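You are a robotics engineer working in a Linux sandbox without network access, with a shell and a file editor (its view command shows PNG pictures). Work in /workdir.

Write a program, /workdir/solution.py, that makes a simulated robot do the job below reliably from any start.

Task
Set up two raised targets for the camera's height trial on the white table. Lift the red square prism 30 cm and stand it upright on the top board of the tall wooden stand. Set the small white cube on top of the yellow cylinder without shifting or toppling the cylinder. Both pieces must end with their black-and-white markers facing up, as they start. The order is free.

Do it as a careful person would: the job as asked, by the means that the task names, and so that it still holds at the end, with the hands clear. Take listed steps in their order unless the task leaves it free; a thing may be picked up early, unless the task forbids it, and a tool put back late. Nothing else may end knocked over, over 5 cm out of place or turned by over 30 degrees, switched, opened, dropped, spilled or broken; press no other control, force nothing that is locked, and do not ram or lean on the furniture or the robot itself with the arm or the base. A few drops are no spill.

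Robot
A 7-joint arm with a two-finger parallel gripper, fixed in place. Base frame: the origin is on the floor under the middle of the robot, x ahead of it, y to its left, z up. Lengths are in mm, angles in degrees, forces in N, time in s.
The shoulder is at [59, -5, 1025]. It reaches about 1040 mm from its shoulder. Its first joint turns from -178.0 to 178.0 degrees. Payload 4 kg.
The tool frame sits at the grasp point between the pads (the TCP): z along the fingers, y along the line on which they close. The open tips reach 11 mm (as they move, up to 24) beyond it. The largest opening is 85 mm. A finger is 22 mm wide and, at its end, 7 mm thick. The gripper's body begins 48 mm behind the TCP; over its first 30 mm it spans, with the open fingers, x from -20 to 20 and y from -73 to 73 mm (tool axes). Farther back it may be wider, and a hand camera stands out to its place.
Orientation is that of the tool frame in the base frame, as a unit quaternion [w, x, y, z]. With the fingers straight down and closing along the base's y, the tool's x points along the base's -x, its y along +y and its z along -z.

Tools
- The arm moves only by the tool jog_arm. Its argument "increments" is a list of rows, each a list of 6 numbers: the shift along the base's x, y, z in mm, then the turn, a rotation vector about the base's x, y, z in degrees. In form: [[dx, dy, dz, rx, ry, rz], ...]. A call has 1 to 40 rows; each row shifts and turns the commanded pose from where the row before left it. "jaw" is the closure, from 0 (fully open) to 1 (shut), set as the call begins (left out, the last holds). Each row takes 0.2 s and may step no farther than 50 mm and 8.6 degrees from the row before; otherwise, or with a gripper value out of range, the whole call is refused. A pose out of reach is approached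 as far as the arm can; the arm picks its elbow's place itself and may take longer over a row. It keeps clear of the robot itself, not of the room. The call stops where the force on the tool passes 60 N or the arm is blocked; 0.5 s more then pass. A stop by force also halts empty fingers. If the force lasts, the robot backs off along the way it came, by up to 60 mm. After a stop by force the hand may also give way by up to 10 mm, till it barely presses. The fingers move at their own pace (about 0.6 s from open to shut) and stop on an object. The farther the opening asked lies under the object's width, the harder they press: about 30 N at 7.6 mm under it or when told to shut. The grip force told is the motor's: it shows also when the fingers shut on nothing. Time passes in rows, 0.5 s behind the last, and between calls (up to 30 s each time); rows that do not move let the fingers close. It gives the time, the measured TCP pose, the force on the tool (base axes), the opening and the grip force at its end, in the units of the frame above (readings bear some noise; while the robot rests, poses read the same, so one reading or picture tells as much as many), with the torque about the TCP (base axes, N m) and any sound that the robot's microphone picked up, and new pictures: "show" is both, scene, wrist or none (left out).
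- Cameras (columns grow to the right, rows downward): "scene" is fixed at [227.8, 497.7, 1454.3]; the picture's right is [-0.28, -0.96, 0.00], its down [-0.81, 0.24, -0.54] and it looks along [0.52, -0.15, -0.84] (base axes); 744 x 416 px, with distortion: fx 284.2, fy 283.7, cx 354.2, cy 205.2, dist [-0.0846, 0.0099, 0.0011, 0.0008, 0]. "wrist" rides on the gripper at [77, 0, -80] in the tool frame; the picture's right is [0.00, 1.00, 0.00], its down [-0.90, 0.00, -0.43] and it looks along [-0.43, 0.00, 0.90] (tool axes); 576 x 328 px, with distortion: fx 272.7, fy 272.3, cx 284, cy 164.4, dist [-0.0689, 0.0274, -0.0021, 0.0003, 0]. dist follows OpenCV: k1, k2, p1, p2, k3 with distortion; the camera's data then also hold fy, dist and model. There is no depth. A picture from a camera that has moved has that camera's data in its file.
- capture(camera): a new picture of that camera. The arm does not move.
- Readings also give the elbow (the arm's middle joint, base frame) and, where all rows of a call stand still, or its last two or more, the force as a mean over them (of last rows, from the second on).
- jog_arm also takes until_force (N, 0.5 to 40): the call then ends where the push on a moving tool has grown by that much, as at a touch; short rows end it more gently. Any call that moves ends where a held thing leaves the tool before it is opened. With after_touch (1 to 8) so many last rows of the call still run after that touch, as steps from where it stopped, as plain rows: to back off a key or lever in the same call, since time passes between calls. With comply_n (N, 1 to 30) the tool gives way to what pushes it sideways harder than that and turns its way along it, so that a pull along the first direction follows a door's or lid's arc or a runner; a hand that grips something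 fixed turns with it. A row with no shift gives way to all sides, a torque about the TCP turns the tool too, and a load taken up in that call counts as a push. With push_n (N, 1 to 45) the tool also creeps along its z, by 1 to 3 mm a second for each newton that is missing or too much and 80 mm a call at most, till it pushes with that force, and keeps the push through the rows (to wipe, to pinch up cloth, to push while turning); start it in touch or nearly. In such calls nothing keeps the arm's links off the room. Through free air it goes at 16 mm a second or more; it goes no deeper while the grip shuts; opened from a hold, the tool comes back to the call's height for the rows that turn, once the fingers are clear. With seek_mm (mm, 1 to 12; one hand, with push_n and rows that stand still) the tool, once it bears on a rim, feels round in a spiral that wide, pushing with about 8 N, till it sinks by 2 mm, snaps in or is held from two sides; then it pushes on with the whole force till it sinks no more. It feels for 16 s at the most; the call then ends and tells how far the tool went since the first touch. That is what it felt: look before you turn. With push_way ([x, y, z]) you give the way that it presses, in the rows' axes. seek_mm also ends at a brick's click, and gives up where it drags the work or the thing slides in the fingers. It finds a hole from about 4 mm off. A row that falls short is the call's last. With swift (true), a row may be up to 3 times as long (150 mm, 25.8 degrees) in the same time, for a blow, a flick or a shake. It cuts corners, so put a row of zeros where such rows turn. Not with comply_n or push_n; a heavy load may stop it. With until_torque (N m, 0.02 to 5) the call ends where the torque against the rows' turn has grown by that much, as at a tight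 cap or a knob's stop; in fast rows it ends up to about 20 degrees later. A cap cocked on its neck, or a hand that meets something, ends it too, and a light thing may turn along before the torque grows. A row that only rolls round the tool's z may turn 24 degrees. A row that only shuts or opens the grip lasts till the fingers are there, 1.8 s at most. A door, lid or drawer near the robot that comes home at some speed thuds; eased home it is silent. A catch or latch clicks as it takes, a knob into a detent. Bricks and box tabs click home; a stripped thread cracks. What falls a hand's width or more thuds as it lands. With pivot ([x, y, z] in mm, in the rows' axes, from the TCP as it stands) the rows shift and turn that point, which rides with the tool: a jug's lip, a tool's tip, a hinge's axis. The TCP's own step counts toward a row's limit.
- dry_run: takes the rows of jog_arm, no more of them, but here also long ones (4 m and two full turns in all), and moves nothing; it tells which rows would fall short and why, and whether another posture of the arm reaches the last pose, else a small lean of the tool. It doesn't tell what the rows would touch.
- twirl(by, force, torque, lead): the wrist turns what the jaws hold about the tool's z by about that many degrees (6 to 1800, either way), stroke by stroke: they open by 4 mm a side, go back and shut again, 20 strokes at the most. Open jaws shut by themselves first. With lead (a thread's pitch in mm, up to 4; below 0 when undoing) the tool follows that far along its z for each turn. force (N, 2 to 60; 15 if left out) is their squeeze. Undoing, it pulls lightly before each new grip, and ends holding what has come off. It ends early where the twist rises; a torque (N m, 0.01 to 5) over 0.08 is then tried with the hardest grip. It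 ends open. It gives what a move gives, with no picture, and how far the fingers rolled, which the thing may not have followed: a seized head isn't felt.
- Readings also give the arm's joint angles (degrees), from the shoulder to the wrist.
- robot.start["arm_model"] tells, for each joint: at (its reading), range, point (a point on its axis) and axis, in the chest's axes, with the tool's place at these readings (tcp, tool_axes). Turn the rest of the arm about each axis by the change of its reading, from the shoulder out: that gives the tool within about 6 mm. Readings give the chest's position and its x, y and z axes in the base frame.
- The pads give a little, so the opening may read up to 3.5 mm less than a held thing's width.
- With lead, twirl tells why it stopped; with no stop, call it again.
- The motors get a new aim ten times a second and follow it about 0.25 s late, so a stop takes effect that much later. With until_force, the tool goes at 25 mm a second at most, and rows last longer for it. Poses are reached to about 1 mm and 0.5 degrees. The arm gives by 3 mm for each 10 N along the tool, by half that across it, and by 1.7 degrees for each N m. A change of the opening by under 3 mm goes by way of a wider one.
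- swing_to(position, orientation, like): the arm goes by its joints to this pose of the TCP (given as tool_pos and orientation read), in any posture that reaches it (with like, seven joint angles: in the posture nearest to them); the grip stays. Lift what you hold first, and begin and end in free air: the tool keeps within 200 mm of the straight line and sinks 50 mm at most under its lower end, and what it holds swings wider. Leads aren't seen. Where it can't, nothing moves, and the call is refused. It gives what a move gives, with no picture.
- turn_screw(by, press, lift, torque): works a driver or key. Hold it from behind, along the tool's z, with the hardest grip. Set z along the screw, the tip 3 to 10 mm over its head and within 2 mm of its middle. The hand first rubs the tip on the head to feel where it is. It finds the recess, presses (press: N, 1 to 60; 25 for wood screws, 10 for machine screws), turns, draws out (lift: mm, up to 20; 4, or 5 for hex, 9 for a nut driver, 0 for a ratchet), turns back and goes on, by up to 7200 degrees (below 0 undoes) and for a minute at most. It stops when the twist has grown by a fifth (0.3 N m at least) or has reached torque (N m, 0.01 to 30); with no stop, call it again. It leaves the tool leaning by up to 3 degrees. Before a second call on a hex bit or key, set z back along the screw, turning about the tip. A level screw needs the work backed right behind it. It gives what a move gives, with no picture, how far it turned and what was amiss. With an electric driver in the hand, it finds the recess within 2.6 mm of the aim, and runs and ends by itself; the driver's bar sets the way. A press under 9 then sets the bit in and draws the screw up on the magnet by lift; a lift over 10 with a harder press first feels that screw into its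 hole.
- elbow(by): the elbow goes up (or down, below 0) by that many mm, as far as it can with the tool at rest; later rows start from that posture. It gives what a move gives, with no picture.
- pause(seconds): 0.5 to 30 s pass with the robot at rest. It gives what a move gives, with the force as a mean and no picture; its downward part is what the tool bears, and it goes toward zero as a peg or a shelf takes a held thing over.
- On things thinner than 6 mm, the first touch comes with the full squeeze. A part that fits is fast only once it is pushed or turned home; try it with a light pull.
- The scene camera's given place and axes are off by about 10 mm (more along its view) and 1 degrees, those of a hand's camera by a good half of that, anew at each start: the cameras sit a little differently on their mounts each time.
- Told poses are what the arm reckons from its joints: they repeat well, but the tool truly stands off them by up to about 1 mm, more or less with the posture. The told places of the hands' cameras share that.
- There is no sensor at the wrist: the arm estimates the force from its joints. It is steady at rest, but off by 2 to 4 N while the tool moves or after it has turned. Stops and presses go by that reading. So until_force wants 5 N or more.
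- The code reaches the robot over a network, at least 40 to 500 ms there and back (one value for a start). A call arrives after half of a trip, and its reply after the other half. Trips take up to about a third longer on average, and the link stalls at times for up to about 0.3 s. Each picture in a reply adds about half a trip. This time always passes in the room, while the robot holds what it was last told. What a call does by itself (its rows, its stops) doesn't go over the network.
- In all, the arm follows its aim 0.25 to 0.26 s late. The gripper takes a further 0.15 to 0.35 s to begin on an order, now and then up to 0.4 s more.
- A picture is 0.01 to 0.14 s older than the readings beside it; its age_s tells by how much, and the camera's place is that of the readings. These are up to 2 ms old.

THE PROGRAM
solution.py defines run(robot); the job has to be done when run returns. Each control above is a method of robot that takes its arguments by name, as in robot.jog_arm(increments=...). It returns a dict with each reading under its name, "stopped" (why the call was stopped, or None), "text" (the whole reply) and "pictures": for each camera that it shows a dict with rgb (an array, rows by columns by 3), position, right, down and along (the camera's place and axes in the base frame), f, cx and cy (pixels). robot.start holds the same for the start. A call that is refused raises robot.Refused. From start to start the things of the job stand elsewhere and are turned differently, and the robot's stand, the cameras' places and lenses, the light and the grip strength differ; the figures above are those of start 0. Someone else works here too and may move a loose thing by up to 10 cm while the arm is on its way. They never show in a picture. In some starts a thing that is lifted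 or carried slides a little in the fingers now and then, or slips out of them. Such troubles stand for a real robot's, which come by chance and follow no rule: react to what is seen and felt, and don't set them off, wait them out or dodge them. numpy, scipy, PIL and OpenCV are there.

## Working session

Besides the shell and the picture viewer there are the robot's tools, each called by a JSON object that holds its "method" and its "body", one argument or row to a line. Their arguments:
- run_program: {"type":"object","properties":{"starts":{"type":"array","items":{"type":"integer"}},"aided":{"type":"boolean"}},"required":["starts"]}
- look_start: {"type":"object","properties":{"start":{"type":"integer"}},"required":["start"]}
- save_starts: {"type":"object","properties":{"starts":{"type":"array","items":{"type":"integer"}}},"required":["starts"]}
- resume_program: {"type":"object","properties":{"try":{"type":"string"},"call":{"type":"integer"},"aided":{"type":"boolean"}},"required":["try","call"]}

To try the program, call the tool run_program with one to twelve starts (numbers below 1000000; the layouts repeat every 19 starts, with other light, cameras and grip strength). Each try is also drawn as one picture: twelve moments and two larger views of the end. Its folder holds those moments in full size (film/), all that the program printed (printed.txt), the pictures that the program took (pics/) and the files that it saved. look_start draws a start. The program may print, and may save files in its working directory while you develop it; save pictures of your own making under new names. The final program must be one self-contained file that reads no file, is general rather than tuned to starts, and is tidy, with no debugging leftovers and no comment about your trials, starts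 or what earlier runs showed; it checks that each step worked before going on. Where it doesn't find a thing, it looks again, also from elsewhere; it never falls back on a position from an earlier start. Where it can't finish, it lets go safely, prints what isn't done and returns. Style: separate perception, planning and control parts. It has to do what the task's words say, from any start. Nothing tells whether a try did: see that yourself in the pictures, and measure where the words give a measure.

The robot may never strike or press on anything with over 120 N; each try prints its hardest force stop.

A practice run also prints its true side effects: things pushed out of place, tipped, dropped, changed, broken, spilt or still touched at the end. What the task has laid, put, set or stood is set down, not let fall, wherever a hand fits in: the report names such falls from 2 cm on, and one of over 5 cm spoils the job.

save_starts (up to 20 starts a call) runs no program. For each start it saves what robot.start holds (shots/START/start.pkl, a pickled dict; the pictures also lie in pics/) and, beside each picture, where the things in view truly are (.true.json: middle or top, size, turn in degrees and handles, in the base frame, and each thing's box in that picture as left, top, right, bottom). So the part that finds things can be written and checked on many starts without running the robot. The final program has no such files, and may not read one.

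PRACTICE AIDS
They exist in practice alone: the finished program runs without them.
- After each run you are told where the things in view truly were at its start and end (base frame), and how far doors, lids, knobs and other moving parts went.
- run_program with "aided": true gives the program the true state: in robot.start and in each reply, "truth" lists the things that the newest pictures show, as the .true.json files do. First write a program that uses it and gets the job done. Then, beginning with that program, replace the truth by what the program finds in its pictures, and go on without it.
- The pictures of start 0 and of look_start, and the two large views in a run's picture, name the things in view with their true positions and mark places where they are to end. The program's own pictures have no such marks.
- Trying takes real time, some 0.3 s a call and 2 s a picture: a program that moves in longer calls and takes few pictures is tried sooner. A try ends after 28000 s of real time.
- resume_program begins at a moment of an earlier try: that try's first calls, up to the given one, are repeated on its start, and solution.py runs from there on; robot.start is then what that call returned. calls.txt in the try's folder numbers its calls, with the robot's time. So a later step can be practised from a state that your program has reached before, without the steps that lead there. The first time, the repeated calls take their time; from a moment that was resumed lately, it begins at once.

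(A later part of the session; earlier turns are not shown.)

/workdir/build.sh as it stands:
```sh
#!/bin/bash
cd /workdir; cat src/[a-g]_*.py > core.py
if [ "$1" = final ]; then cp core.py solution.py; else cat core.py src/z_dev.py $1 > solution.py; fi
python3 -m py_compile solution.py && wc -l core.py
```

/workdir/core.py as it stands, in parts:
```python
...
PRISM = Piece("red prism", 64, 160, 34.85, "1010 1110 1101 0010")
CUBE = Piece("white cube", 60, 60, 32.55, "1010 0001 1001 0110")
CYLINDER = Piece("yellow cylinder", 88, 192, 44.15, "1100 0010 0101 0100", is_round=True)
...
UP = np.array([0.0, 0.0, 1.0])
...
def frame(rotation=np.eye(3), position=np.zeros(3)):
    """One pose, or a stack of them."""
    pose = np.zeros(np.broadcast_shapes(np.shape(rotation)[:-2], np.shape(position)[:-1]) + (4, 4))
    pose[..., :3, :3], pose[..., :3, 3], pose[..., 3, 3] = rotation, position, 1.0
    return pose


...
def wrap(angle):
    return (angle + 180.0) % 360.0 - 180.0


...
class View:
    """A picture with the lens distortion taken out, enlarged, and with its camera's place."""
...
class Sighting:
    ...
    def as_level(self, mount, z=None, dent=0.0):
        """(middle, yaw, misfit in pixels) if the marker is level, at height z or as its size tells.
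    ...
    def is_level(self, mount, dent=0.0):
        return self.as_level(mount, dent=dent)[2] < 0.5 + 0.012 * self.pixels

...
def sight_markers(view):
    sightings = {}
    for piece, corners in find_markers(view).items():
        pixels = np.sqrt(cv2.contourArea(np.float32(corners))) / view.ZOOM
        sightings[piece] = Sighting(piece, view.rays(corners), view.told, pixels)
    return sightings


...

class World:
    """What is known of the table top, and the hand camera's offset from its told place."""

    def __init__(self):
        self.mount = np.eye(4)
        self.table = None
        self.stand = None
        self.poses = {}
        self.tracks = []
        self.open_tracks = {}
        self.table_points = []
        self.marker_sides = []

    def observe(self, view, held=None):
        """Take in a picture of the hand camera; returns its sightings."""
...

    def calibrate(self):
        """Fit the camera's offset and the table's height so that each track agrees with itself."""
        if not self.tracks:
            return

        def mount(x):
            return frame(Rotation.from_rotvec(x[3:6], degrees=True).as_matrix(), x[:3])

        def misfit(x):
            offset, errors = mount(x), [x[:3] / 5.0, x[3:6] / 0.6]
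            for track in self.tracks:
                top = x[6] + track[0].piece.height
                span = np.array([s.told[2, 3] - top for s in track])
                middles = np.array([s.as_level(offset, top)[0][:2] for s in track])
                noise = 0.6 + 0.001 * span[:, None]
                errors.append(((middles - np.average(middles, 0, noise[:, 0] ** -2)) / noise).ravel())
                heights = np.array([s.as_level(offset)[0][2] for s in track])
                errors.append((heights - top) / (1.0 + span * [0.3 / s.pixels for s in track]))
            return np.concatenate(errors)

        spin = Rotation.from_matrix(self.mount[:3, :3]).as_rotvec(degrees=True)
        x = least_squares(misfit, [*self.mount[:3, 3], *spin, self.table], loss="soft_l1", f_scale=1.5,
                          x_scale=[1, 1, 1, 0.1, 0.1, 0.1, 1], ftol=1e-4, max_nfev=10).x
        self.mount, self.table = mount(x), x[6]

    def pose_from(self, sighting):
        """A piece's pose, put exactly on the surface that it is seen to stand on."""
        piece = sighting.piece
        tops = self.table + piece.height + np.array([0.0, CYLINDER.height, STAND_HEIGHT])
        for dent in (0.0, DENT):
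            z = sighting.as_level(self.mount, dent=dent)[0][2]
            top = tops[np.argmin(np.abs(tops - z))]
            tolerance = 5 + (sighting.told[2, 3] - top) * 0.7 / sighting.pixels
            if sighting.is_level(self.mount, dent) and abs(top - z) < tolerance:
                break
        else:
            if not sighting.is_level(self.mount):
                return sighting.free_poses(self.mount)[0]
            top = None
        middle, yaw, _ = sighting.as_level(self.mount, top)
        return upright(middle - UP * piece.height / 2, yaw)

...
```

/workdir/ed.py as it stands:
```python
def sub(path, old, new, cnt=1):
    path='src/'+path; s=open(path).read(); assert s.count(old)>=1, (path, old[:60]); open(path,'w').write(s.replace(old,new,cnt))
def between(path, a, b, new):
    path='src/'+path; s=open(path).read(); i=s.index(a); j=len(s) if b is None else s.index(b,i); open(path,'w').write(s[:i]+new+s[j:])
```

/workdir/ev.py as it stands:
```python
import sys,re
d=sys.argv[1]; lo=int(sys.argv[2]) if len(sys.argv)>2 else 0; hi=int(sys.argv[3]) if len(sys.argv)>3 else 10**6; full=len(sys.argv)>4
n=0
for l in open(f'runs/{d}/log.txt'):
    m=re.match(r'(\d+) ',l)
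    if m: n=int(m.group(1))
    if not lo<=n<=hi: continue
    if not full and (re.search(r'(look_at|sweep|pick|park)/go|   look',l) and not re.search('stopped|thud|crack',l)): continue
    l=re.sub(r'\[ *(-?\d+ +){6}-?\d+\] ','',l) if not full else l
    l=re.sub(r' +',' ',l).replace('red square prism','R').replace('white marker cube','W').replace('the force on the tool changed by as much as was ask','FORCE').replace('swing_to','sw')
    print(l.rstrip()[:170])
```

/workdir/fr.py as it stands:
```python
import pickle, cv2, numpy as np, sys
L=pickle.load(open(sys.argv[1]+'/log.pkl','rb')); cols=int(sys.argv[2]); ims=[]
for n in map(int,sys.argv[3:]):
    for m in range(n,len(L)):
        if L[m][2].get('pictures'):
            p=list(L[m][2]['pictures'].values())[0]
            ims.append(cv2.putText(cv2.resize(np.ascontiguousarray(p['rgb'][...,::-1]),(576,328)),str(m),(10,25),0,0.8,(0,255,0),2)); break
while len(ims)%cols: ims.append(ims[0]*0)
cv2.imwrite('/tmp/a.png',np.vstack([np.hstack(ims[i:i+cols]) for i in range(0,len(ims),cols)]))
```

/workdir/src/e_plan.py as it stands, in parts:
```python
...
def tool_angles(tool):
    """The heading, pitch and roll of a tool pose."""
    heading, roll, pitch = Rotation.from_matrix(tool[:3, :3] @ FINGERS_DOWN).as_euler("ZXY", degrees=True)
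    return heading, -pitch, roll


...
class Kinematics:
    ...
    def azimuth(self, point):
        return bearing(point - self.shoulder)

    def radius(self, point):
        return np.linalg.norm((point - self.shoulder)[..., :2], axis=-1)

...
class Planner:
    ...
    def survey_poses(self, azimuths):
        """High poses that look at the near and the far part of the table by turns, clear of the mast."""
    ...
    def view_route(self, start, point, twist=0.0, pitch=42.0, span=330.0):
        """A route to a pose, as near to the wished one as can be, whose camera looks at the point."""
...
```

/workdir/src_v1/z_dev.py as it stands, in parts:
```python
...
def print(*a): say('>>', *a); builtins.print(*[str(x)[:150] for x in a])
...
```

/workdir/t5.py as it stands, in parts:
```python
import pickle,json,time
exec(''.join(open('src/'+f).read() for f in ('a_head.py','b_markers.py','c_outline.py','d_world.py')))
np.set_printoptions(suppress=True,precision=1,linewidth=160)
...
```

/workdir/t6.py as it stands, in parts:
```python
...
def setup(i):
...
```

```bash
cd /workdir && ./build.sh && python3 ev.py 010_start3 0 75 full | cut -c1-220 | head -90; python3 - <<'E'
import pickle
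L=pickle.load(open('runs/010_start3/log.pkl','rb'))
for n,(a,k,r) in enumerate(L[:12]):
    if a=='capture': print(n,{x:(y if x!='rgb' else y.shape) for x,y in list(r['pictures'].values())[0].items()}, r.get('truth'))
E
```

```text
1642 core.py
2 3.4 run/survey [ 370.4 -48.9 1199.5] [180. -0. 0.] [ -8 1 1 78 0 102 -171] 85.1 0.1 [1.7, -0.6, 0.0]
3 8.7 run/survey [ 370.6 -48.7 1199.8] [-9. -0. -0.] [ -9 1 0 77 0 102 0] 85.1 0.1 [-9.5, 2.8, 3.2]
4 10.9 sw sweep/go [ 441.2 53.5 1236.3] [ 4. 24. -0.] [ 8 -6 -1 82 2 80 -6] 85.1 0.1 [-8.5, 5.1, 2.7]
5 12.6 sw sweep/go [ 463.9 118.4 1254.4] [11. 36. 0.] [ 21 -9 1 88 7 66 -11] 85.1 0.0 [-7.2, 3.0, 1.9]
6 14.5 sw sweep/go [ 474.5 200. 1275.4] [18. 50. 0.] [ 33 -11 0 94 16 50 -21] 85.1 0.0 [-8.4, 4.9, 2.2]
7 look {} tab None None
8 16.9 sw sweep/go [ 436.2 222.7 1268.9] [27. 44. 0.] [ 33 -12 0 91 5 57 -7] 85.1 0.1 [-8.9, 5.0, 2.2]
9 18.4 sw sweep/go [ 398.2 244.8 1264.9] [37. 37. -0.] [ 36 -10 1 87 -1 67 2] 85.1 0.1 [-8.1, 3.7, 3.8]
10 20.4 sw sweep/go [ 321.8 289.3 1254.5] [56. 24. -0.] [41 -5 -2 77 -5 84 12] 85.1 0.1 [-7.4, 1.9, 2.2]
11 look {'r': ([397.1, 259.4, 858.6], 0, 22), 'w': ([123.8, 555.3, 808.6], 0, 17)} tab 778.6 None
12 22.9 sw sweep/go [ 337.2 318. 1263.7] [59. 36. 0.] [ 41 -8 0 85 -11 70 18] 85.1 0.0 [-7.6, 2.5, 2.9]
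13 24.9 sw sweep/go [ 356.3 352.9 1274.4] [62. 50. -0.] [ 38 -11 0 94 -23 52 31] 85.1 0.1 [-6.7, 5.4, 3.4]
14 look {'g': ([201.2, 778.7, 850.9], 0, 15), 'y': ([431.6, 660.1, 876.9], 0, 21)} tab 780.9 None
15 29.6 sw look_at/go [ 349.2 277. 1175. ] [50. 41. -0.] [ 37 -16 0 110 -12 46 18] 85.1 0.1 [-8.8, 4.0, 2.6]
16 31.4 sw look_at/go [ 329.1 208. 1074.4] [38. 32. -0.] [ 37 -17 0 124 0 41 1] 85.1 0.0 [-8.8, 4.3, 3.1]
17 look {'r': ([400.5, 260.2, 865.1], 0, 38)} tab 785.1 [615.9 357.4]
18 36.1 sw pick/go [ 333.7 217.7 1065.4] [28. 33. -0.] [ 48 -15 0 124 17 40 -30] 85.1 0.0 [-8.8, 3.5, 2.8]
19 38.5 sw pick/go [ 338. 228.4 1056.6] [18. 34. -0.] [ 53 -11 -3 124 29 43 -55] 85.1 0.0 [-8.6, 3.5, 2.2]
20 40.5 sw pick/go [ 342. 238.7 1047.9] [ 8. 35. 0.] [ 58 -6 -4 122 38 48 -76] 85.1 0.2 [-9.3, 3.3, 3.2]
21 42.5 sw pick/go [ 347.7 251. 1036.6] [-4. 36. 0.] [ 60 2 -8 118 43 55 -95] 85.1 0.0 [-9.0, 3.1, 2.5]
22 44.7 sw pick/go [ 357.4 273.8 1017. ] [-26. 38. 0.] [ 70 16 -1 107 41 68 -116] 85.1 0.0 [-9.0, 3.9, 3.3]
23 46.5 sw pick/go [367.3 296.8 996.8] [-48. 40. -0.] [ 69 29 1 91 35 82 -128] 85.1 0.1 [-7.2, 3.9, 1.9]
24 look {'r': ([397.3, 257.0, 866.3], 0, 55)} tab 786.3 [615.9 357.4]
25 51.5 advance/pick [388.7 266.2 923.1] [-48. 40. 0.] [ 66 33 3 100 38 69 -133] 85.1 0.0 [-0.4, -0.1, -0.5]
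26 look {'r': ([397.0, 257.7, 867.1], 0, 110)} tab 787.1 [615.9 357.4]
27 54.6 advance/pick [388.2 266.9 924.1] [-48. 40. 0.] [ 66 33 3 100 38 69 -133] 72.8 23.7 [-0.3, 0.1, 2.4]
28 56.0 advance/pick [388.2 266.8 923.2] [-48. 40. 0.] [ 66 33 3 100 38 69 -133] 85.1 0.1 [0.4, 0.4, 0.1]
29 59.0 advance/pick [367.8 296.5 997.8] [-48. 40. 0.] [ 69 29 2 91 35 82 -128] 85.1 0.2 [-0.1, -1.6, -1.2]
>> Setback: the fingers did not close on the red prism.
30 60.8 sw look_at/go [ 358.9 275.5 1017.5] [-29. 38. 0.] [ 69 17 -2 105 41 71 -118] 85.1 0.0 [-0.2, -0.4, 0.5]
31 62.8 sw look_at/go [ 348.7 252.4 1039. ] [-7. 36. -0.] [ 64 3 -5 117 43 58 -98] 85.1 0.1 [-1.3, -0.5, 0.8]
32 64.5 sw look_at/go [ 344.4 242.2 1049.5] [ 3. 35. 0.] [ 62 -4 -3 120 40 52 -84] 85.1 0.2 [0.3, 1.0, 0.2]
33 66.7 sw look_at/go [ 338.9 229.3 1061.4] [16. 34. 0.] [ 61 -10 2 123 33 46 -62] 85.1 0.1 [0.7, 1.1, 2.2]
34 69.1 sw look_at/go [ 334.6 219.2 1071.5] [25. 33. -0.] [ 49 -14 -1 123 20 42 -37] 85.1 0.1 [0.4, 0.7, 1.0]
35 72.0 sw look_at/go [ 328.5 206.6 1083.5] [37. 32. 0.] [ 37 -18 0 122 0 44 0] 85.1 0.0 [-0.8, -0.8, -0.3]
36 look {'r': ([398.5, 258.0, 867.3], 0, 37)} tab 787.3 [615.9 357.4]
37 76.5 sw pick/go [ 333. 216.7 1073.9] [28. 33. -0.] [ 49 -16 1 123 16 43 -29] 85.1 0.1 [-1.1, -0.8, 1.4]
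38 78.7 sw pick/go [ 336.8 226.6 1064.4] [18. 33. 0.] [ 53 -12 -2 123 28 45 -54] 85.1 0.1 [-2.4, -0.4, 1.3]
39 80.8 sw pick/go [ 341.9 236.6 1055. ] [ 8. 35. -0.] [ 60 -6 -3 121 37 50 -75] 85.1 0.0 [-0.9, 0.5, 0.5]
40 82.8 sw pick/go [ 346.7 249.4 1042.2] [-4. 36. 0.] [ 61 1 -7 118 42 56 -94] 85.1 0.0 [-2.7, -0.2, -0.1]
41 84.9 sw pick/go [ 356.3 271.9 1021.3] [-26. 38. 0.] [ 70 15 -1 107 41 69 -115] 85.1 0.0 [-0.2, 0.8, -0.1]
42 86.6 sw pick/go [365.5 294.7 998.6] [-48. 40. -0.] [ 69 29 0 91 35 82 -128] 85.1 0.2 [1.1, -0.5, -0.4]
43 look {'r': ([398.7, 257.0, 867.5], 0, 55)} tab 787.5 [615.9 357.4]
44 91.6 advance/pick [390. 267.5 925.7] [-48. 40. -0.] [ 66 33 2 100 38 69 -133] 85.1 0.1 [-1.8, -0.3, 0.2]
45 look {'r': ([398.1, 257.5, 867.2], 0, 107)} tab 787.2 [615.9 357.4]
46 94.6 advance/pick [390. 267.3 926.5] [-48. 40. -0.] [ 66 33 2 100 38 69 -133] 70.1 24.6 [-2.4, -0.9, 2.7]
 TRUTH R [399. 257. 880.] -48.0 0
47 96.1 advance/pick [389.8 267.6 925.4] [-48. 40. -0.] [ 66 33 2 100 38 69 -133] 85.1 0.1 [-1.8, -1.1, -0.2]
48 98.7 advance/pick [365. 294.3 998.8] [-48. 40. 0.] [ 69 29 1 92 35 82 -128] 85.1 0.0 [-1.1, -1.2, 0.7]
>> Setback: the fingers did not close on the red prism.
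49 100.4 sw look_at/go [ 356.6 274.1 1018.7] [-28. 38. 0.] [ 68 17 -3 105 41 71 -118] 85.1 0.1 [-2.6, 0.0, 0.8]
50 102.5 sw look_at/go [ 348.4 251.7 1039.7] [-6. 36. 0.] [ 66 3 -3 117 42 58 -98] 85.1 0.1 [-2.0, -0.3, 1.1]
51 104.2 sw look_at/go [ 343.8 241.6 1049.6] [ 3. 35. -0.] [ 64 -3 -1 120 40 53 -84] 85.1 0.1 [-1.9, -0.5, 1.1]
52 106.4 sw look_at/go [ 338.8 229.2 1062. ] [15. 34. 0.] [ 60 -10 1 123 32 46 -62] 85.1 0.0 [-2.2, 0.2, 0.9]
53 108.8 sw look_at/go [ 335.3 218.9 1071.3] [25. 33. -0.] [ 49 -14 -1 123 20 42 -36] 85.1 0.0 [-2.2, 0.6, 1.3]
54 111.7 sw look_at/go [ 329.7 206.3 1083.5] [37. 32. 0.] [ 37 -18 0 122 0 44 1] 85.1 0.0 [-1.7, -0.2, 1.5]
55 look {'r': ([400.1, 257.5, 867.1], 0, 37)} tab 787.1 [615.9 357.4]
56 116.1 sw pick/go [ 334.3 216.1 1073.7] [28. 33. 0.] [ 49 -16 2 123 16 42 -29] 85.1 0.1 [-1.5, 0.7, 2.2]
57 118.3 sw pick/go [ 338.3 226.5 1064.5] [18. 34. -0.] [ 53 -11 -2 123 28 45 -54] 85.1 0.1 [-1.2, 0.1, 1.8]
58 120.5 sw pick/go [ 342.3 236.6 1055.1] [ 8. 35. -0.] [ 59 -6 -3 121 37 49 -75] 85.1 0.0 [-1.8, 0.4, 1.7]
59 122.4 sw pick/go [ 347.6 248.4 1042.4] [-4. 36. 0.] [ 60 1 -7 118 42 56 -94] 85.1 0.0 [-2.7, -0.2, 2.0]
60 124.5 sw pick/go [ 357.8 271.4 1021. ] [-26. 38. 0.] [ 69 15 -1 107 41 69 -115] 85.1 0.0 [-2.1, -0.7, 0.1]
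61 126.3 sw pick/go [367.2 293.7 998.7] [-48. 40. -0.] [ 69 29 1 91 35 82 -128] 85.1 0.0 [-0.8, -1.4, -1.0]
62 look {'r': ([400.9, 256.3, 867.5], 0, 54)} tab 787.5 [615.9 357.4]
63 131.3 advance/pick [391.1 266.5 925.1] [-48. 40. -0.] [ 66 33 3 100 38 69 -133] 85.1 0.1 [0.2, 1.8, 1.9]
64 look {'r': ([399.6, 257.0, 866.8], 0, 107)} tab 786.8 [615.9 357.4]
65 134.3 advance/pick [390.8 267.2 925.7] [-48. 40. 0.] [ 66 33 3 100 38 69 -133] 70.7 23.8 [-0.2, 2.8, 3.2]
66 135.8 advance/pick [391.8 267.3 925.7] [-48. 40. 0.] [ 66 33 3 100 38 69 -133] 85.1 0.1 [0.1, 1.9, 1.8]
 TRUTH R [401. 257. 880.] -48.0 0
67 138.4 advance/pick [367. 293.2 998.5] [-48. 40. -0.] [ 69 29 2 91 35 82 -128] 85.1 0.1 [0.5, -0.5, 1.7]
>> Setback: the fingers did not close on the red prism.
68 140.2 sw look_at/go [ 358.8 273.3 1018. ] [-28. 38. -0.] [ 68 17 -2 105 41 71 -118] 85.1 0.0 [-0.5, 1.1, 1.0]
69 142.2 sw look_at/go [ 349.6 251.1 1039.9] [-7. 36. -0.] [ 64 3 -5 117 43 58 -98] 85.1 0.0 [-0.6, 0.7, 0.9]
70 144.0 sw look_at/go [ 345.2 240.8 1049.2] [ 3. 35. -0.] [ 62 -3 -3 120 40 52 -84] 85.1 0.2 [-1.8, 1.1, 1.4]
71 146.4 sw look_at/go [ 340.4 228.9 1061.1] [15. 34. -0.] [ 61 -10 2 123 33 46 -62] 85.1 0.0 [-1.5, 1.6, 1.5]
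72 148.7 sw look_at/go [ 336.1 218.4 1071. ] [25. 33. 0.] [ 49 -15 0 124 20 42 -36] 85.1 0.1 [-1.6, 1.0, 2.8]
73 151.6 sw look_at/go [ 331.3 206.6 1082.7] [37. 32. 0.] [ 36 -18 0 122 0 43 0] 85.1 0.0 [-0.6, 2.1, 2.9]
74 look {'r': ([401.9, 257.1, 866.6], 0, 37)} tab 786.6 [615.9 357.4]
75 156.3 sw pick/go [ 335.3 216.9 1073.5] [27. 33. -0.] [ 48 -15 1 123 17 42 -30] 85.1 0.1 [-1.6, 2.1, 1.2]
1 {'position': array([ 399.6,  640.3, 1615.4]), 'right': array([-0.9992,  0.0395,  0.    ]), 'down': array([ 0.0304,  0.7684, -0.6393]), 'along': array([-0.0253, -0.6388, -0.769 ]), 'f': 284.2, 'cx': 354.2, 'cy': 205.2, 'fy': 283.7, 'dist': array([-0.0846,  0.0099,  0.0011,  0.0008,  0.    ]), 'model': 'radial', 'age_s': 0.097, 'rgb': (416, 744, 3)} [{'name': 'red square prism', 'centre': [396.0, 257.0, 880.0], 'size': [64.0, 64.0, 160.0], 'yaw': -48.0, 'tilt': 0, 'foot_top_z': [800.0, 960.0]}, {'name': 'top of the tall wooden stand', 'top': [607.0, 352.0, 1100.0], 'size': [130.0, 130.0], 'yaw': -45.0}, {'name': 'white marker cube', 'centre': [122.0, 545.0, 830.0], 'size': [60.0, 60.0, 60.0], 'yaw': -49.0, 'tilt': 0, 'foot_top_z': [800.0, 860.0]}, {'name': 'yellow cylinder', 'centre': [425.0, 647.0, 896.0], 'size': [87.0, 81.0, 192.0], 'yaw': 127.0, 'tilt': 0, 'foot_top_z': [800.0, 992.0]}, {'name': 'upper clamp knob', 'centre': [802.0, -111.0, 1109.0], 'handles': [[803.0, -106.0, 1109.0]], 'moves': 'turns', 'axis': [0.24, 0.97, 0.0], 'pivot': [795.0, -141.0, 1109.0], 'now': 0.0, 'shut_open': [0.0, 180.0]}]
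7 {'position': array([ 464.3,  196.8, 1385.1]), 'right': array([ 0.3028, -0.953 , -0.0031]), 'down': array([-0.8686, -0.2746, -0.4124]), 'along': array([ 0.3922,  0.1275, -0.911 ]), 'f': 272.7, 'cx': 284.0, 'cy': 164.4, 'fy': 272.3, 'dist': array([-0.0689,  0.0274, -0.0021,  0.0003,  0.    ]), 'model': 'radial', 'age_s': 0.037, 'rgb': (328, 576, 3)} [{'name': 'red square prism', 'centre': [396.0, 257.0, 880.0], 'size': [64.0, 64.0, 160.0], 'yaw': -48.0, 'tilt': 0, 'foot_top_z': [800.0, 960.0]}, {'name': 'top of the tall wooden stand', 'top': [607.0, 352.0, 1100.0], 'size': [130.0, 130.0], 'yaw': -45.0}, {'name': 'white marker cube', 'centre': [122.0, 545.0, 830.0], 'size': [60.0, 60.0, 60.0], 'yaw': -49.0, 'tilt': 0, 'foot_top_z': [800.0, 860.0]}, {'name': 'yellow cylinder', 'centre': [425.0, 647.0, 896.0], 'size': [87.0, 81.0, 192.0], 'yaw': 127.0, 'tilt': 0, 'foot_top_z': [800.0, 992.0]}, {'name': 'tall wooden stand', 'centre': [607.0, 352.0, 950.0], 'size': [200.0, 200.0, 300.0], 'yaw': -45.0, 'tilt': 0, 'foot_top_z': [800.0, 1100.0]}]
11 {'position': array([ 343.9,  321.1, 1359.4]), 'right': array([ 8.268e-01, -5.626e-01, -3.000e-04]), 'down': array([-0.5625, -0.8265,  0.0243]), 'along': array([-0.0139, -0.02  , -0.9997]), 'f': 272.7, 'cx': 284.0, 'cy': 164.4, 'fy': 272.3, 'dist': array([-0.0689,  0.0274, -0.0021,  0.0003,  0.    ]), 'model': 'radial', 'age_s': 0.038, 'rgb': (328, 576, 3)} [{'name': 'red square prism', 'centre': [396.0, 257.0, 880.0], 'size': [64.0, 64.0, 160.0], 'yaw': -48.0, 'tilt': 0, 'foot_top_z': [800.0, 960.0]}, {'name': 'top of the tall wooden stand', 'top': [607.0, 352.0, 1100.0], 'size': [130.0, 130.0], 'yaw': -45.0}, {'name': 'white marker cube', 'centre': [122.0, 545.0, 830.0], 'size': [60.0, 60.0, 60.0], 'yaw': -49.0, 'tilt': 0, 'foot_top_z':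 [800.0, 860.0]}, {'name': 'yellow cylinder', 'centre': [425.0, 647.0, 896.0], 'size': [87.0, 81.0, 192.0], 'yaw': 127.0, 'tilt': 0, 'foot_top_z': [800.0, 992.0]}]
```

```bash
cd /workdir && cat > cal.py <<'E'
import pickle,sys,os,numpy as np
from core import *
np.set_printoptions(suppress=True,precision=1,linewidth=200)
NM={'red square prism':PRISM,'white marker cube':CUBE,'yellow cylinder':CYLINDER}
def load(d,maxn=400):
    f=f'/tmp/sight_{os.path.basename(d)}.pkl'
    if os.path.exists(f): return pickle.load(open(f,'rb'))
    L=pickle.load(open(d+'/log.pkl','rb')); out=[]; gap=85
    for n,(a,k,r) in enumerate(L[:maxn]):
        gap=r.get('finger_gap',gap)
        if a=='capture' and k['camera']=='wrist':
            v=View(r['pictures']['wrist']); T={NM[t['name']]:t for t in r.get('truth',[]) if t['name'] in NM}
            out.append((n,gap,sight_markers(v),T))
    pickle.dump(out,open(f,'wb')); return out
if __name__=='__main__':
  for d in sys.argv[1:]:
    S=[(s,T[p]) for n,gap,ss,T in load(d) for p,s in ss.items() if p in T and T[p]['tilt']==0 and abs(T[p]['foot_top_z'][0]-800)<1.5 and s.is_level(np.eye(4)) and (gap>80 or s.pixels<60)]
    def mount(x): return frame(Rotation.from_rotvec(x[3:6],degrees=True).as_matrix(),x[:3])
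    def mis(x):
        e=[]
        for s,t in S:
            top=t['foot_top_z'][1]; m=s.as_level(mount(x),top)[0]; span=s.told[2,3]-top
            e+=list((m[:2]-t['centre'][:2])/(0.6+0.001*span))
            e.append((s.as_level(mount(x))[0][2]+x[6]*span/s.pixels-top)/(0.7+span*0.15/s.pixels))
        return np.array(e)
    r=least_squares(mis,np.zeros(7),loss='soft_l1')
    print(d[5:],len(S),'t',r.x[:3],'rot',r.x[3:6],'bleed %.2f'%r.x[6],'rms %.2f'%np.sqrt(np.mean(mis(r.x)**2)))
E
python3 cal.py runs/010_start{1,2,3,5,6,7,8,9} runs/007_start{0,4} runs/006_start{10,14,18}
```

```text
010_start1 27 t [-8.2 -1.5 -2.1] rot [-0.2 -0.1 -0.2] bleed 0.09 rms 0.50
010_start2 31 t [ 5.7  0.4 -8.4] rot [0.1 0.5 0.2] bleed 0.31 rms 0.69
010_start3 54 t [  4.3  -1.  -13.8] rot [-0.7 -0.2 -0.7] bleed 0.52 rms 0.64
010_start5 27 t [-5.3 -3.5 -3. ] rot [-0.2 -0.1 -0.6] bleed -0.22 rms 0.60
010_start6 20 t [ 1.7  4.4 -6.6] rot [ 0.4  0.4 -0.4] bleed 0.03 rms 0.47
010_start7 25 t [-1.8  2.2  4.4] rot [-0.2  0.2 -0.3] bleed -0.18 rms 0.75
010_start8 13 t [-0.8  1.2 -5.3] rot [-0.1  0.4  0.1] bleed -0.11 rms 0.39
010_start9 32 t [4.3 0.5 1.4] rot [-0.3 -0.1  0.4] bleed 0.36 rms 0.59
007_start0 24 t [-3.  -5.1  3.9] rot [0.3 0.3 0.5] bleed -0.08 rms 0.44
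007_start4 19 t [ 5.3  4.  10. ] rot [-0.3  0.4 -0.3] bleed 0.04 rms 0.52
006_start10 0 t [0. 0. 0.] rot [0. 0. 0.] bleed 0.00 rms nan
006_start14 0 t [0. 0. 0.] rot [0. 0. 0.] bleed 0.00 rms nan
006_start18 0 t [0. 0. 0.] rot [0. 0. 0.] bleed 0.00 rms nan
numpy/_core/fromnumeric.py:3860: RuntimeWarning: Mean of empty slice.
  return _methods._mean(a, axis=axis, dtype=dtype,
numpy/_core/_methods.py:144: RuntimeWarning: invalid value encountered in scalar divide
  ret = ret.dtype.type(ret / rcount)
```

```bash
cd /workdir && for r in 010_start{1,2,3,5,6,7,8,9} 007_start{0,4}; do echo -n "$r: "; grep -o 'tab [0-9.]*' runs/$r/log.txt | awk '{printf "%s ", $2}' | cut -c1-130; echo; done; python3 fr.py runs/010_start3 2 24 26 && python3 - <<'E'
import cv2; a=cv2.imread('/tmp/a.png'); cv2.imwrite('/tmp/a.png',cv2.resize(a,None,fx=1.4,fy=1.4,interpolation=cv2.INTER_CUBIC))
E
```

```text
010_start1: 794.9 794.9 798.8 797.4 800.9 800.9 800.9 800.9 801.1 801.1 800.9 800.8 800.8 801.0 801.0 801.0 801.0 801.2 801.3 801.2 801.2 801.

010_start2:  788.9 792.4 794.1 797.9 797.9 798.4 798.3 798.3 798.2 799.2 799.4 799.4 799.4 799.7 799.7 799.7 799.7 799.7 799.8 800.1 800.1 800

010_start3:  778.6 780.9 785.1 786.3 787.1 787.3 787.5 787.2 787.1 787.5 786.8 786.6 786.8 786.1 785.9 786.1 785.6 786.2 786.4 786.4 785.8 786

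010_start5: 800.0 801.0 804.0 804.2 801.6 801.4 801.0 801.0 801.0 801.0 801.0 801.0 801.0 801.0 801.0 801.0 801.0 801.0 800.8 800.4 800.9 801.

010_start6: 797.1 793.9 798.5 800.1 801.0 801.2 801.0 801.0 801.0 801.0 801.7 801.6 801.6 801.7 801.7 801.7 801.7 801.7 801.9 801.9 801.9 801.

010_start7:  808.5 808.2 805.3 803.9 802.9 802.7 802.7 802.9 802.8 802.8 802.7 802.6 802.6 802.6 802.6 802.5 802.5 802.5 802.5 802.5 802.5 802

010_start8: 799.5 798.5 801.7 800.7 800.1 799.9 799.9 800.1 800.1 800.1 800.1 800.7 800.7 800.6 800.6 800.8 800.8 800.8 800.8 800.8 800.9 800.

010_start9:  795.9 797.9 797.7 797.4 799.0 799.9 800.6 800.6 800.6 801.7 801.7 801.7 801.7 801.7 801.7 801.7 801.7 801.7 801.6 801.9 802.0 802

007_start0:  804.9 804.2 804.7 802.5 802.2 802.3 802.2 802.4 802.4 802.4 802.4 802.6 802.6 802.5 802.5 802.5 802.5 802.5 802.5 802.6 802.6 

007_start4:  811.9 806.2 803.9 804.0 802.8 802.8 802.9 802.4 802.5 802.5 802.5 802.6 802.1 802.2 802.2 801.8 801.9 801.9 801.9 801.9 801.9 
```

View /tmp/a.png

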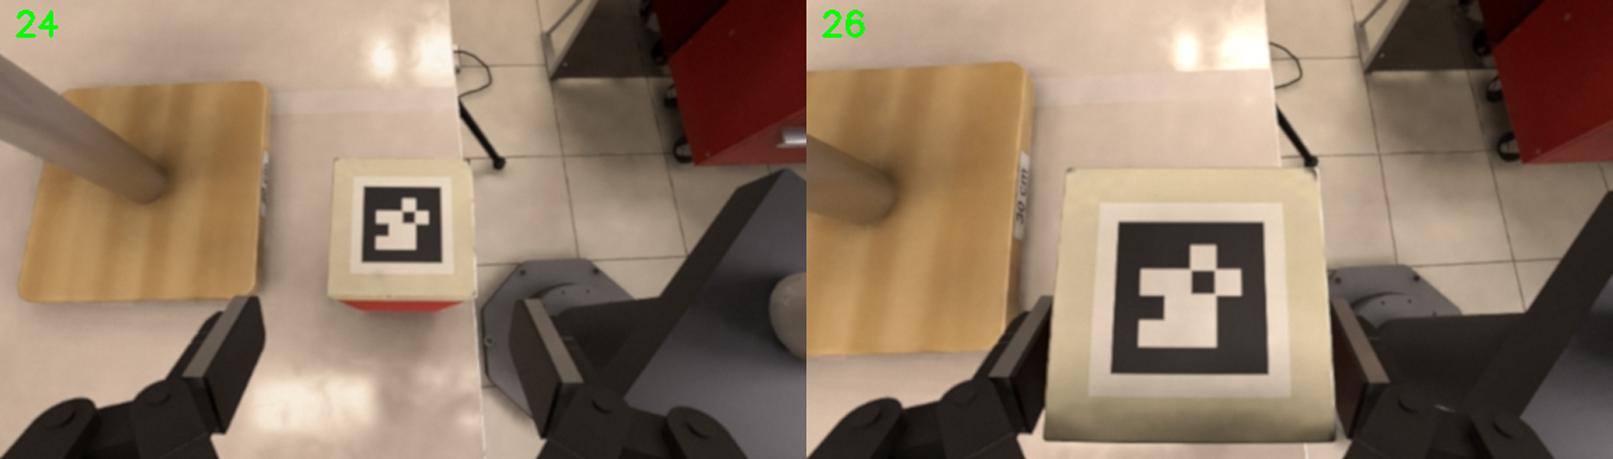

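```bash
cd /workdir && python3 - <<'E'
from ed import *
between('d_world.py','    def calibrate(self):','    def pose_from','''    def calibrate(self):
        """Fit the camera's offset, its blur and the table's height so that each track agrees with itself."""
        if not self.tracks:
            return

        def mount(x):
            return frame(Rotation.from_rotvec(x[3:6], degrees=True).as_matrix(), x[:3])

        def misfit(x):
            offset, errors = mount(x), [x[:7] / CAMERA_DOUBT]
            for track in self.tracks:
                top = x[7] + track[0].piece.height
                span = np.array([s.told[2, 3] - top for s in track])
                middles = np.array([s.as_level(offset, top)[0][:2] for s in track])
                noise = 0.4 + 0.001 * span[:, None]
                errors.append(((middles - np.average(middles, 0, noise[:, 0] ** -2)) / noise).ravel())
                per_pixel = span / [s.pixels for s in track]
                heights = np.array([s.as_level(offset)[0][2] for s in track]) + x[6] * per_pixel
                errors.append((heights - top) / (0.5 + 0.15 * per_pixel))
            return np.concatenate(errors)

        spin = Rotation.from_matrix(self.mount[:3, :3]).as_rotvec(degrees=True)
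        x = least_squares(misfit, [*self.mount[:3, 3], *spin, self.blur, self.table], loss="soft_l1", f_scale=1.5,
                          x_scale=[*CAMERA_DOUBT, 8], ftol=1e-4, max_nfev=12).x
        self.mount, self.blur, self.table = mount(x), x[6], x[7]

''')
sub('d_world.py','''class World:
''','''CAMERA_DOUBT = np.array([4.5, 4.5, 9.0, 0.5, 0.5, 0.5, 0.35])  # its shift, its turn, and blur in pixels


class World:
''')
sub('d_world.py','''        self.table = None
''','''        self.blur = 0.0
        self.table = None
''')
E
./build.sh; cat > cal2.py <<'E'
import sys,time
from cal import *
import core
for d in sys.argv[1:]:
    W=World(); out=[]; t0=time.time()
    for n,gap,ss,T in load(d)[:14]:
        core.sight_markers=lambda v: ss
        class V: told=np.eye(4)
        held=None
        if gap<75: held=max(ss.values(),key=lambda s:s.pixels).piece if ss else None; W.open_tracks.pop(held,None)
        W.observe(V(),held)
        if W.table: out.append(('*' if gap<75 else '')+'%.1f'%(W.table-800))
    print(d[5:],' '.join(out),W.mount[:3,3],'%.2f'%W.blur,'%.1fs'%(time.time()-t0))
E
python3 cal2.py runs/010_start{1,2,3,5,6,7,8,9} runs/007_start{0,4}
```

```text
1647 core.py
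010_start1 -4.9 -4.9 -7.0 -3.0 2.9 *2.9 *2.9 *2.9 2.7 2.4 1.7 1.3 *1.3 *1.4 [-8.2 -1.2 -4. ] 0.02 1.2s
010_start2 -14.8 -13.6 -4.8 -0.4 -0.5 0.1 *0.1 0.1 -0.1 0.6 0.7 *0.7 *0.6 [ 6.3  0.3 -9.4] 0.22 1.4s
010_start3 -24.1 -24.3 -11.5 -8.7 -8.1 -7.0 -6.1 -7.8 -8.2 -6.9 -9.4 -10.0 -9.4 [ 2.2  1.2 -4.8] 0.35 1.2s
010_start5 0.0 0.3 0.5 -0.5 -0.6 -0.5 -0.5 *-0.5 -0.5 -0.5 -0.5 -0.5 -0.5 -0.5 [-3.8 -2.8 -2.6] -0.27 1.2s
010_start6 -2.9 -7.2 -0.7 1.3 0.8 1.0 1.1 1.3 *1.3 *1.3 *2.0 *1.9 1.9 2.0 [ 2.5  3.6 -8.7] -0.00 1.6s
010_start7 5.4 4.4 -0.7 -0.8 1.3 1.6 *1.6 *2.2 *2.2 *2.1 2.0 1.9 1.9 [-2.4  1.2  2.6] -0.20 1.6s
010_start8 -0.5 0.7 1.8 0.2 -0.2 0.2 *0.2 *0.3 *0.3 *0.3 0.3 1.1 1.0 1.1 [-1.   0.6 -6.3] -0.10 1.0s
010_start9 -5.0 0.8 0.8 -1.1 0.5 0.9 1.5 *1.5 1.5 2.1 2.1 2.1 2.1 [ 3.8 -0.5 -1. ] 0.26 1.4s
007_start0 4.9 2.4 3.7 1.0 1.5 1.7 *1.6 *1.7 *1.7 *1.8 1.8 2.3 2.2 [-3.2 -5.7  1.8] -0.09 1.6s
007_start4 11.9 -3.4 0.3 2.0 1.1 1.3 *1.5 *1.1 *1.3 *1.3 1.4 1.8 1.2 [5.7 2.4 8.8] -0.03 1.5s
```

```bash
cd /workdir && cat > t11.py <<'E'
from t6 import *
for i in range(19):
    s,W,P=setup(i); cur=P.survey_poses([50])[0]; o=[]
    for piece in W.poses:
        top=W.poses[piece][:3,3]+UP*piece.height/2; res=[]; c=cur
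        for pitch in (60,0):
            r=P.view_route(c,top,pitch=pitch,span=250.)
            if r: c=r[-1]; h,p,_=tool_angles(c); res.append('%d/%d/%d'%(round(p),wrap(h-P.arm.azimuth(top)),np.linalg.norm((c@P.camera_in_tool)[:3,3]-top)))
            else: res.append('-')
        o.append(f'{piece.name[0]} r{P.arm.radius(top):.0f} '+' '.join(res))
    print(i,' | '.join(o))
E
python3 t11.py
```

```text
0 r r514 50/20/250 0/0/250 | w r758 50/-20/250 22/0/250 | y r763 60/20/250 22/0/190
1 r r753 50/-45/250 22/-20/250 | w r744 50/20/250 22/0/250 | y r775 50/20/250 22/0/190 | g r840 60/20/250 -
2 r r391 60/45/250 10/0/190 | w r597 50/20/321 22/20/190 | y r672 60/20/250 22/0/250 | g r733 60/45/250 22/0/250
3 r r423 38/0/250 0/0/250 | w r548 60/45/250 0/0/250 | y r743 60/20/250 22/0/250
4 r r557 50/20/250 0/0/250 | w r834 50/-20/250 22/0/250 | y r764 60/20/250 22/0/190
5 r r557 50/-20/250 0/0/250 | w r582 60/45/250 0/0/250 | y r647 60/20/250 10/0/190
6 r r433 38/0/250 0/0/250 | w r687 50/20/250 10/0/250 | y r735 60/-20/250 22/0/250 | g r805 60/-20/250 22/0/190
7 r r313 60/45/250 0/0/250 | w r395 50/45/250 -10/0/250 | y r642 60/-20/250 10/0/190
8 r r505 50/-20/250 0/0/250 | w r726 50/20/250 10/0/190 | y r746 60/20/250 22/0/250 | g r820 60/20/250 22/0/190
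9 r r479 38/0/250 0/0/250 | w r587 60/45/250 0/0/250 | y r646 60/-20/250 10/0/190 | g r716 50/20/250 22/0/250
10 r r432 38/0/250 -10/0/250 | w r448 38/0/321 -10/0/250 | y r807 60/-20/250 - | g r865 60/20/250 -
11 r r381 60/44/250 0/0/250 | w r527 38/20/250 0/0/250 | y r651 60/20/250 10/0/190
12 r r624 60/20/250 10/0/250 | w r557 60/45/250 0/0/250 | y r751 60/20/250 22/0/250 | g r816 60/20/250 22/0/190
13 r r465 38/0/250 -10/0/250 | w r483 38/20/250 -10/-20/250 | y r709 50/0/250 22/0/250 | g r809 60/20/250 22/0/190
14 r r323 60/-45/250 0/0/250 | w r645 50/-20/250 10/0/250 | y r673 60/-20/250 22/0/250 | g r689 50/-20/250 10/0/190
15 r r436 38/0/250 0/0/250 | w r522 38/20/250 0/0/250 | y r746 50/20/250 22/0/250
16 r r431 38/0/250 0/0/250 | w r504 38/20/250 -10/-20/250 | y r636 60/20/250 10/0/250
17 r r379 60/45/250 10/0/190 | w r595 50/20/321 22/45/250 | y r703 60/20/250 22/0/250
18 r r450 38/0/250 -10/0/250 | w r544 60/45/250 0/0/250 | y r698 60/20/250 22/0/250
```

```bash
cd /workdir && cat runs/010_start5/printed.txt | cut -c1-200; python3 ev.py 010_start5 | grep -n -E "TRUTH y|TRUTH Y|cylinder|Setback|thud" | cut -c1-160 | head -60
```

```text
Setback: the red prism left the fingers.
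HEARD 140 thud
Setback: the red prism left the fingers.
Setback: the arm fell short of its aim.
Setback: the arm fell short of its aim.
HEARD 257 thud
Setback: the red prism left the fingers.
Setback: the white cube left the fingers.
Setback: the white cube left the fingers.
HEARD 499 thud
Done: both pieces stand in their places, markers up.
cpu 85
12:>> Setback: the red prism left the fingers.
65:140 289.3 sw place/go [ 467.2 369.8 1271.2] [-20. 40. 0.] 58.0 0.0 [0.2, 0.9, -0.4] the held thing left the tool; the commanded pose is now the measured o th
67: TRUTH yellow cylinder [380. 562. 896.] 65.0 0
68:>> Setback: the red prism left the fingers.
100:>> Setback: the arm fell short of its aim.
103:>> Setback: the arm fell short of its aim.
108:257 524.6 sw place/go [345.6 340.4 946.2] [ 50. -18. -0.] 58.0 0.1 [1.6, 0.1, -0.3] the held thing left the tool; the commanded pose is now the measured o t
110:>> Setback: the red prism left the fingers.
201:>> Setback: the white cube left the fingers.
218:>> Setback: the white cube left the fingers.
219:499 994.7 recover/let_go [ 347.3 373. 1130.6] [80. 20. 0.] 85.3 0.0 [0.1, -0.3, 0.3] thud
```

```bash
cd /workdir && python3 ev.py 010_start5 0 262 | cut -c1-150
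```

```text
2 3.0 run/survey [ 491.6 -81.5 1200. ] [180. -0. 0.] 85.3 0.1 [-0.2, 0.3, -0.2]
3 8.1 run/survey [ 492.2 -81.7 1199.6] [-16. -0. -0.] 85.3 0.0 [3.5, 0.1, -1.8]
29 58.2 advance/pick [459.5 371.1 938.5] [76. 40. 0.] 85.3 0.1 [-0.4, -1.4, 0.1]
31 61.5 advance/pick [459.4 371. 939. ] [76. 40. 0.] 62.9 7.5 [-0.2, -1.1, -0.8]
32 63.6 advance/pick [459.3 371.2 939. ] [76. 40. 0.] 62.9 11.1 [-0.2, -1.5, -0.6]
33 65.3 advance/pick [458.5 370.3 978.3] [76. 40. 0.] 62.9 11.6 [0.0, -1.0, -1.6]
 TRUTH R [462. 385. 919.] -104.0 0
35 69.7 place/go [400.8 156.2 979.6] [73. 40. -0.] 62.9 12.0 [0.5, 0.0, -1.5]
 TRUTH R [405. 170. 920.] -106.0 0
36 72.5 place/go [540.7 56.4 978.7] [70. 40. 0.] 58.0 0.1 [0.5, -1.0, -0.1] stopped in row 8: the held thing left the tool; the commanded pose is
 TRUTH R [590. 71. 833.] -85.0 90
>> Setback: the red prism left the fingers.
37 74.0 recover/let_go [540.5 56.5 978.8] [70. 40. -0.] 84.7 0.1 [0.3, -0.9, -0.1]
82 171.1 advance/pick [563.4 68.6 842.6] [ 4. -18. -0.] 84.7 0.1 [-1.0, 0.6, 0.5]
83 173.6 advance/pick [563.9 68.8 843.5] [ 4. -18. -0.] 63.2 7.1 [-1.0, 0.6, 0.1]
84 175.9 advance/pick [564. 68.9 843.6] [ 4. -18. -0.] 62.9 11.7 [-1.9, 0.2, 3.7]
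85 177.8 advance/pick [564. 68.7 880.9] [ 4. -18. 0.] 62.9 11.8 [0.2, 0.1, -1.1]
 TRUTH R [590. 71. 869.] -86.0 90
87 185.2 place/go [585.6 70. 947.4] [ 4. -18. 0.] 62.9 11.8 [-0.2, -0.6, -1.1]
 TRUTH R [612. 72. 936.] -86.0 90
88 188.2 sw place/go [511.5 60.6 982.2] [ 6. 6. -0.] 62.9 11.5 [2.0, -0.9, 1.5]
 TRUTH R [541. 64. 980.] -84.0 69
89 190.8 sw place/go [ 436.1 49.5 1016.1] [ 7. 30. -0.] 62.9 11.5 [2.9, -0.5, 3.1]
 TRUTH R [ 464. 53. 1026.] -82.0 45
90 193.9 sw place/go [ 441. 79.7 1002.3] [ 2. 35. -0.] 62.9 11.5 [3.6, -1.3, 4.0]
 TRUTH R [ 468. 81. 1015.] -88.0 40
91 196.3 sw place/go [441.5 95.2 995.7] [-1. 37. -0.] 62.9 12.0 [2.5, -1.5, 3.5]
 TRUTH R [ 468. 95. 1009.] -90.0 38
92 199.0 sw place/go [442.3 119.2 985.3] [-4. 40. -0.] 62.9 11.6 [3.8, -1.7, 2.5]
 TRUTH R [ 468. 118. 1000.] -94.0 35
93 200.9 sw place/go [442.2 135.7 977.8] [-7. 42. 0.] 62.9 11.4 [4.2, -1.3, 3.4]
 TRUTH R [467. 133. 994.] -97.0 32
94 202.8 sw place/go [439.8 159.7 968.3] [-11. 46. -0.] 62.9 11.6 [4.4, -1.9, 4.1]
 TRUTH R [464. 156. 985.] -101.0 29
95 204.7 sw place/go [433.6 200.6 950.8] [-18. 51. -0.] 62.9 11.9 [5.2, -2.5, 4.8]
 TRUTH R [455. 194. 970.] -107.0 24
96 206.2 sw place/go [425.1 233.7 937. ] [-23. 55. -0.] 62.9 11.9 [5.2, -1.5, 5.6]
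 TRUTH R [444. 226. 958.] -113.0 19
97 207.8 sw place/go [410.5 275.4 920.3] [-29. 61. -0.] 62.9 11.3 [5.6, -0.2, 4.6]
 TRUTH R [428. 266. 937.] -119.0 15
98 210.2 sw place/go [367.7 354.4 885.4] [-42. 72. -0.] 62.9 11.0 [5.1, -0.3, 5.2]
 TRUTH R [380. 343. 902.] -132.0 5
99 211.3 place/set_down [368. 354.1 886.8] [-42. 72. -0.] 62.9 11.6 [5.3, -0.2, 4.5]
100 212.5 place/set_down [368.2 353.9 886.4] [-43. 72. -0.] 62.9 11.4 [4.6, 0.3, 4.0]
102 214.4 place/set_down [368.1 353.9 886.1] [-43. 72. 0.] 62.9 11.7 [-0.1, 0.0, -0.9]
103 219.3 place/set_down [368.1 354.1 865.9] [-43. 72. -0.] 62.9 11.7 [0.3, -0.2, 1.7] stopped in row 20: FORCE
 TRUTH R [380. 343. 883.] -133.0 5
105 221.9 set_down/bears [367.8 354.3 865.6] [-43. 72. 0.] 62.9 12.0 [0.5, 0.7, -0.1] stopped in row 5: FORCEe
106 223.6 place/set_down [367.7 354.3 865.6] [-43. 72. -0.] 85.3 0.0 [0.7, 0.4, -0.5]
 TRUTH R [375. 348. 880.] -133.0 0
107 225.8 set_down/back_off [342.3 377.8 940.6] [-43. 72. 0.] 85.3 0.0 [-0.8, -2.3, -1.8]
130 271.0 advance/pick [364.1 356.6 937.6] [-43. 40. 0.] 85.3 0.1 [0.9, 0.3, 0.0]
132 274.4 advance/pick [364. 357. 937.8] [-43. 40. 0.] 62.9 6.8 [1.1, 0.6, 0.0]
133 276.7 advance/pick [363.9 357. 937.8] [-43. 40. 0.] 62.9 11.7 [1.0, 0.5, 0.1]
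134 278.7 advance/pick [363.8 357. 977.6] [-43. 40. 0.] 62.9 11.7 [0.6, 0.5, -3.0]
 TRUTH R [375. 347. 920.] -133.0 0
136 281.9 sw place/go [467.8 369.4 978. ] [-20. 40. 0.] 62.9 11.6 [-0.3, 0.3, -0.5]
 TRUTH R [482. 365. 920.] -110.0 0
137 283.4 sw place/go [ 467.6 369.3 1046.7] [-20. 40. 0.] 62.9 12.1 [1.1, 0.4, -1.7]
 TRUTH R [482. 365. 989.] -110.0 0
138 285.0 sw place/go [ 467.8 369.5 1124.7] [-20. 40. -0.] 62.9 11.7 [0.0, -0.1, -1.8]
 TRUTH R [ 482. 365. 1067.] -110.0 0
139 286.7 sw place/go [ 467. 369.5 1193.5] [-20. 40. -0.] 62.9 12.0 [1.0, -1.0, -0.8]
 TRUTH R [ 481. 365. 1135.] -110.0 0
140 289.3 sw place/go [ 467.2 369.8 1271.2] [-20. 40. 0.] 58.0 0.0 [0.2, 0.9, -0.4] the held thing left the tool; the commanded pose is now the measur
 TRUTH R [449. 452. 832.] -55.0 90
 TRUTH yellow cylinder [380. 562. 896.] 65.0 0
>> Setback: the red prism left the fingers.
141 291.0 recover/let_go [ 467.1 369.9 1271.2] [-20. 40. 0.] 85.3 0.1 [0.3, 0.7, -0.6]
188 389.7 advance/pick [449.3 450.9 837.7] [-39. -10. 0.] 85.3 0.0 [0.2, 0.8, -0.8]
189 392.0 advance/pick [449.5 450.7 838.7] [-39. -10. -0.] 62.9 7.5 [-0.4, 0.8, -0.5]
190 394.3 advance/pick [449.6 450.8 838.7] [-39. -10. -0.] 62.9 12.1 [-0.2, 0.7, 1.7]
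191 396.0 advance/pick [449.8 451.6 877.7] [-39. -10. -0.] 62.9 11.4 [-0.9, 0.1, -1.9]
 TRUTH R [449. 453. 871.] -18.0 90
193 399.4 sw place/go [408.2 380.9 872.6] [-72. -10. 0.] 62.3 11.4 [-0.2, 1.2, -0.6]
 TRUTH R [408. 382. 859.] -78.0 89
194 400.5 place/set_down [408.1 380.9 872.1] [-72. -10. 0.] 62.3 11.5 [-0.2, 1.1, -0.6]
195 401.7 place/set_down [408. 381. 871.8] [-73. -10. -0.] 62.3 11.4 [-0.6, 0.6, -0.8]
197 403.5 place/set_down [409. 381.7 872.4] [-72. -10. 0.] 62.3 11.4 [-0.1, -0.4, -1.3]
198 409.4 place/set_down [409. 381.7 845.7] [-72. -10. -0.] 62.9 11.0 [-0.5, -0.2, 1.1] stopped in row 25: FORCE
 TRUTH R [409. 383. 832.] 95.0 90
200 412.0 set_down/bears [409. 381.7 845.6] [-72. -10. -0.] 62.3 11.2 [-0.1, 0.1, 0.2] stopped in row 4: FORCEe
201 413.5 place/set_down [409. 381.7 845.6] [-72. -10. -0.] 85.3 0.2 [-0.2, 0.0, -0.3]
202 415.6 set_down/back_off [413. 367.6 924.2] [-72. -10. 0.] 85.3 0.1 [0.3, 0.9, -1.7]
243 497.9 advance/pick [416.9 357.1 841.9] [108. -18. -0.] 85.3 0.0 [1.8, 1.1, -0.1]
244 500.3 advance/pick [417. 357.2 842.3] [108. -18. -0.] 62.9 7.3 [1.1, 0.9, 0.0]
245 502.4 advance/pick [416.9 357.2 842.4] [108. -18. -0.] 62.9 12.1 [1.2, 1.3, 0.2]
246 504.1 advance/pick [417.5 358.3 881.5] [108. -18. -0.] 62.3 12.0 [0.1, 0.0, -1.4]
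 TRUTH R [409. 384. 871.] -124.0 90
248 507.4 place/go [417.3 358.1 945.6] [108. -18. -0.] 63.2 12.9 [0.1, 1.3, -2.2]
 TRUTH R [422. 339. 891.] 108.0 171
249 509.0 sw place/go [415.5 361.8 942.3] [91. -7. -0.] 62.9 11.4 [1.8, -1.3, 3.5]
 TRUTH R [416. 349. 886.] 91.0 165
250 511.3 sw place/go [413. 366.1 938.1] [74. 4. -0.] 62.3 13.8 [3.6, -0.6, 5.6]
 TRUTH R [409. 352. 884.] 75.0 171
251 513.3 sw place/go [413.2 368.9 938.7] [58. 15. -0.] 62.9 15.4 [6.0, -2.5, 14.6]
 TRUTH R [404. 353. 883.] 59.0 174
252 515.0 sw place/go [413. 371.4 940. ] [50. 21. -1.] 63.2 16.2 [6.6, -2.2, 19.5]
 TRUTH R [400. 353. 883.] 51.0 175
>> Setback: the arm fell short of its aim.
253 516.8 recover/put_aside [409.5 371.2 959.8] [50. 21. -0.] 63.2 16.4 [2.7, -2.0, 1.4]
 TRUTH R [396. 354. 903.] 51.0 175
>> Setback: the arm fell short of its aim.
254 518.5 recover/put_aside [409.1 371. 990.4] [50. 21. -0.] 63.2 16.1 [2.5, -1.1, 0.8]
 TRUTH R [396. 353. 933.] 51.0 175
256 521.8 sw place/go [377.2 355.7 968. ] [50. 1. -0.] 63.2 16.2 [3.1, 0.4, 0.9]
 TRUTH R [352. 325. 921.] 51.0 165
257 524.6 sw place/go [345.6 340.4 946.2] [ 50. -18. -0.] 58.0 0.1 [1.6, 0.1, -0.3] the held thing left the tool; the commanded pose is now the measur
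 TRUTH R [354. 351. 832.] -131.0 90
>> Setback: the red prism left the fingers.
258 526.4 recover/let_go [345.6 340.4 946.3] [ 50. -18. -0.] 85.3 0.1 [1.3, -0.1, -0.3]
```

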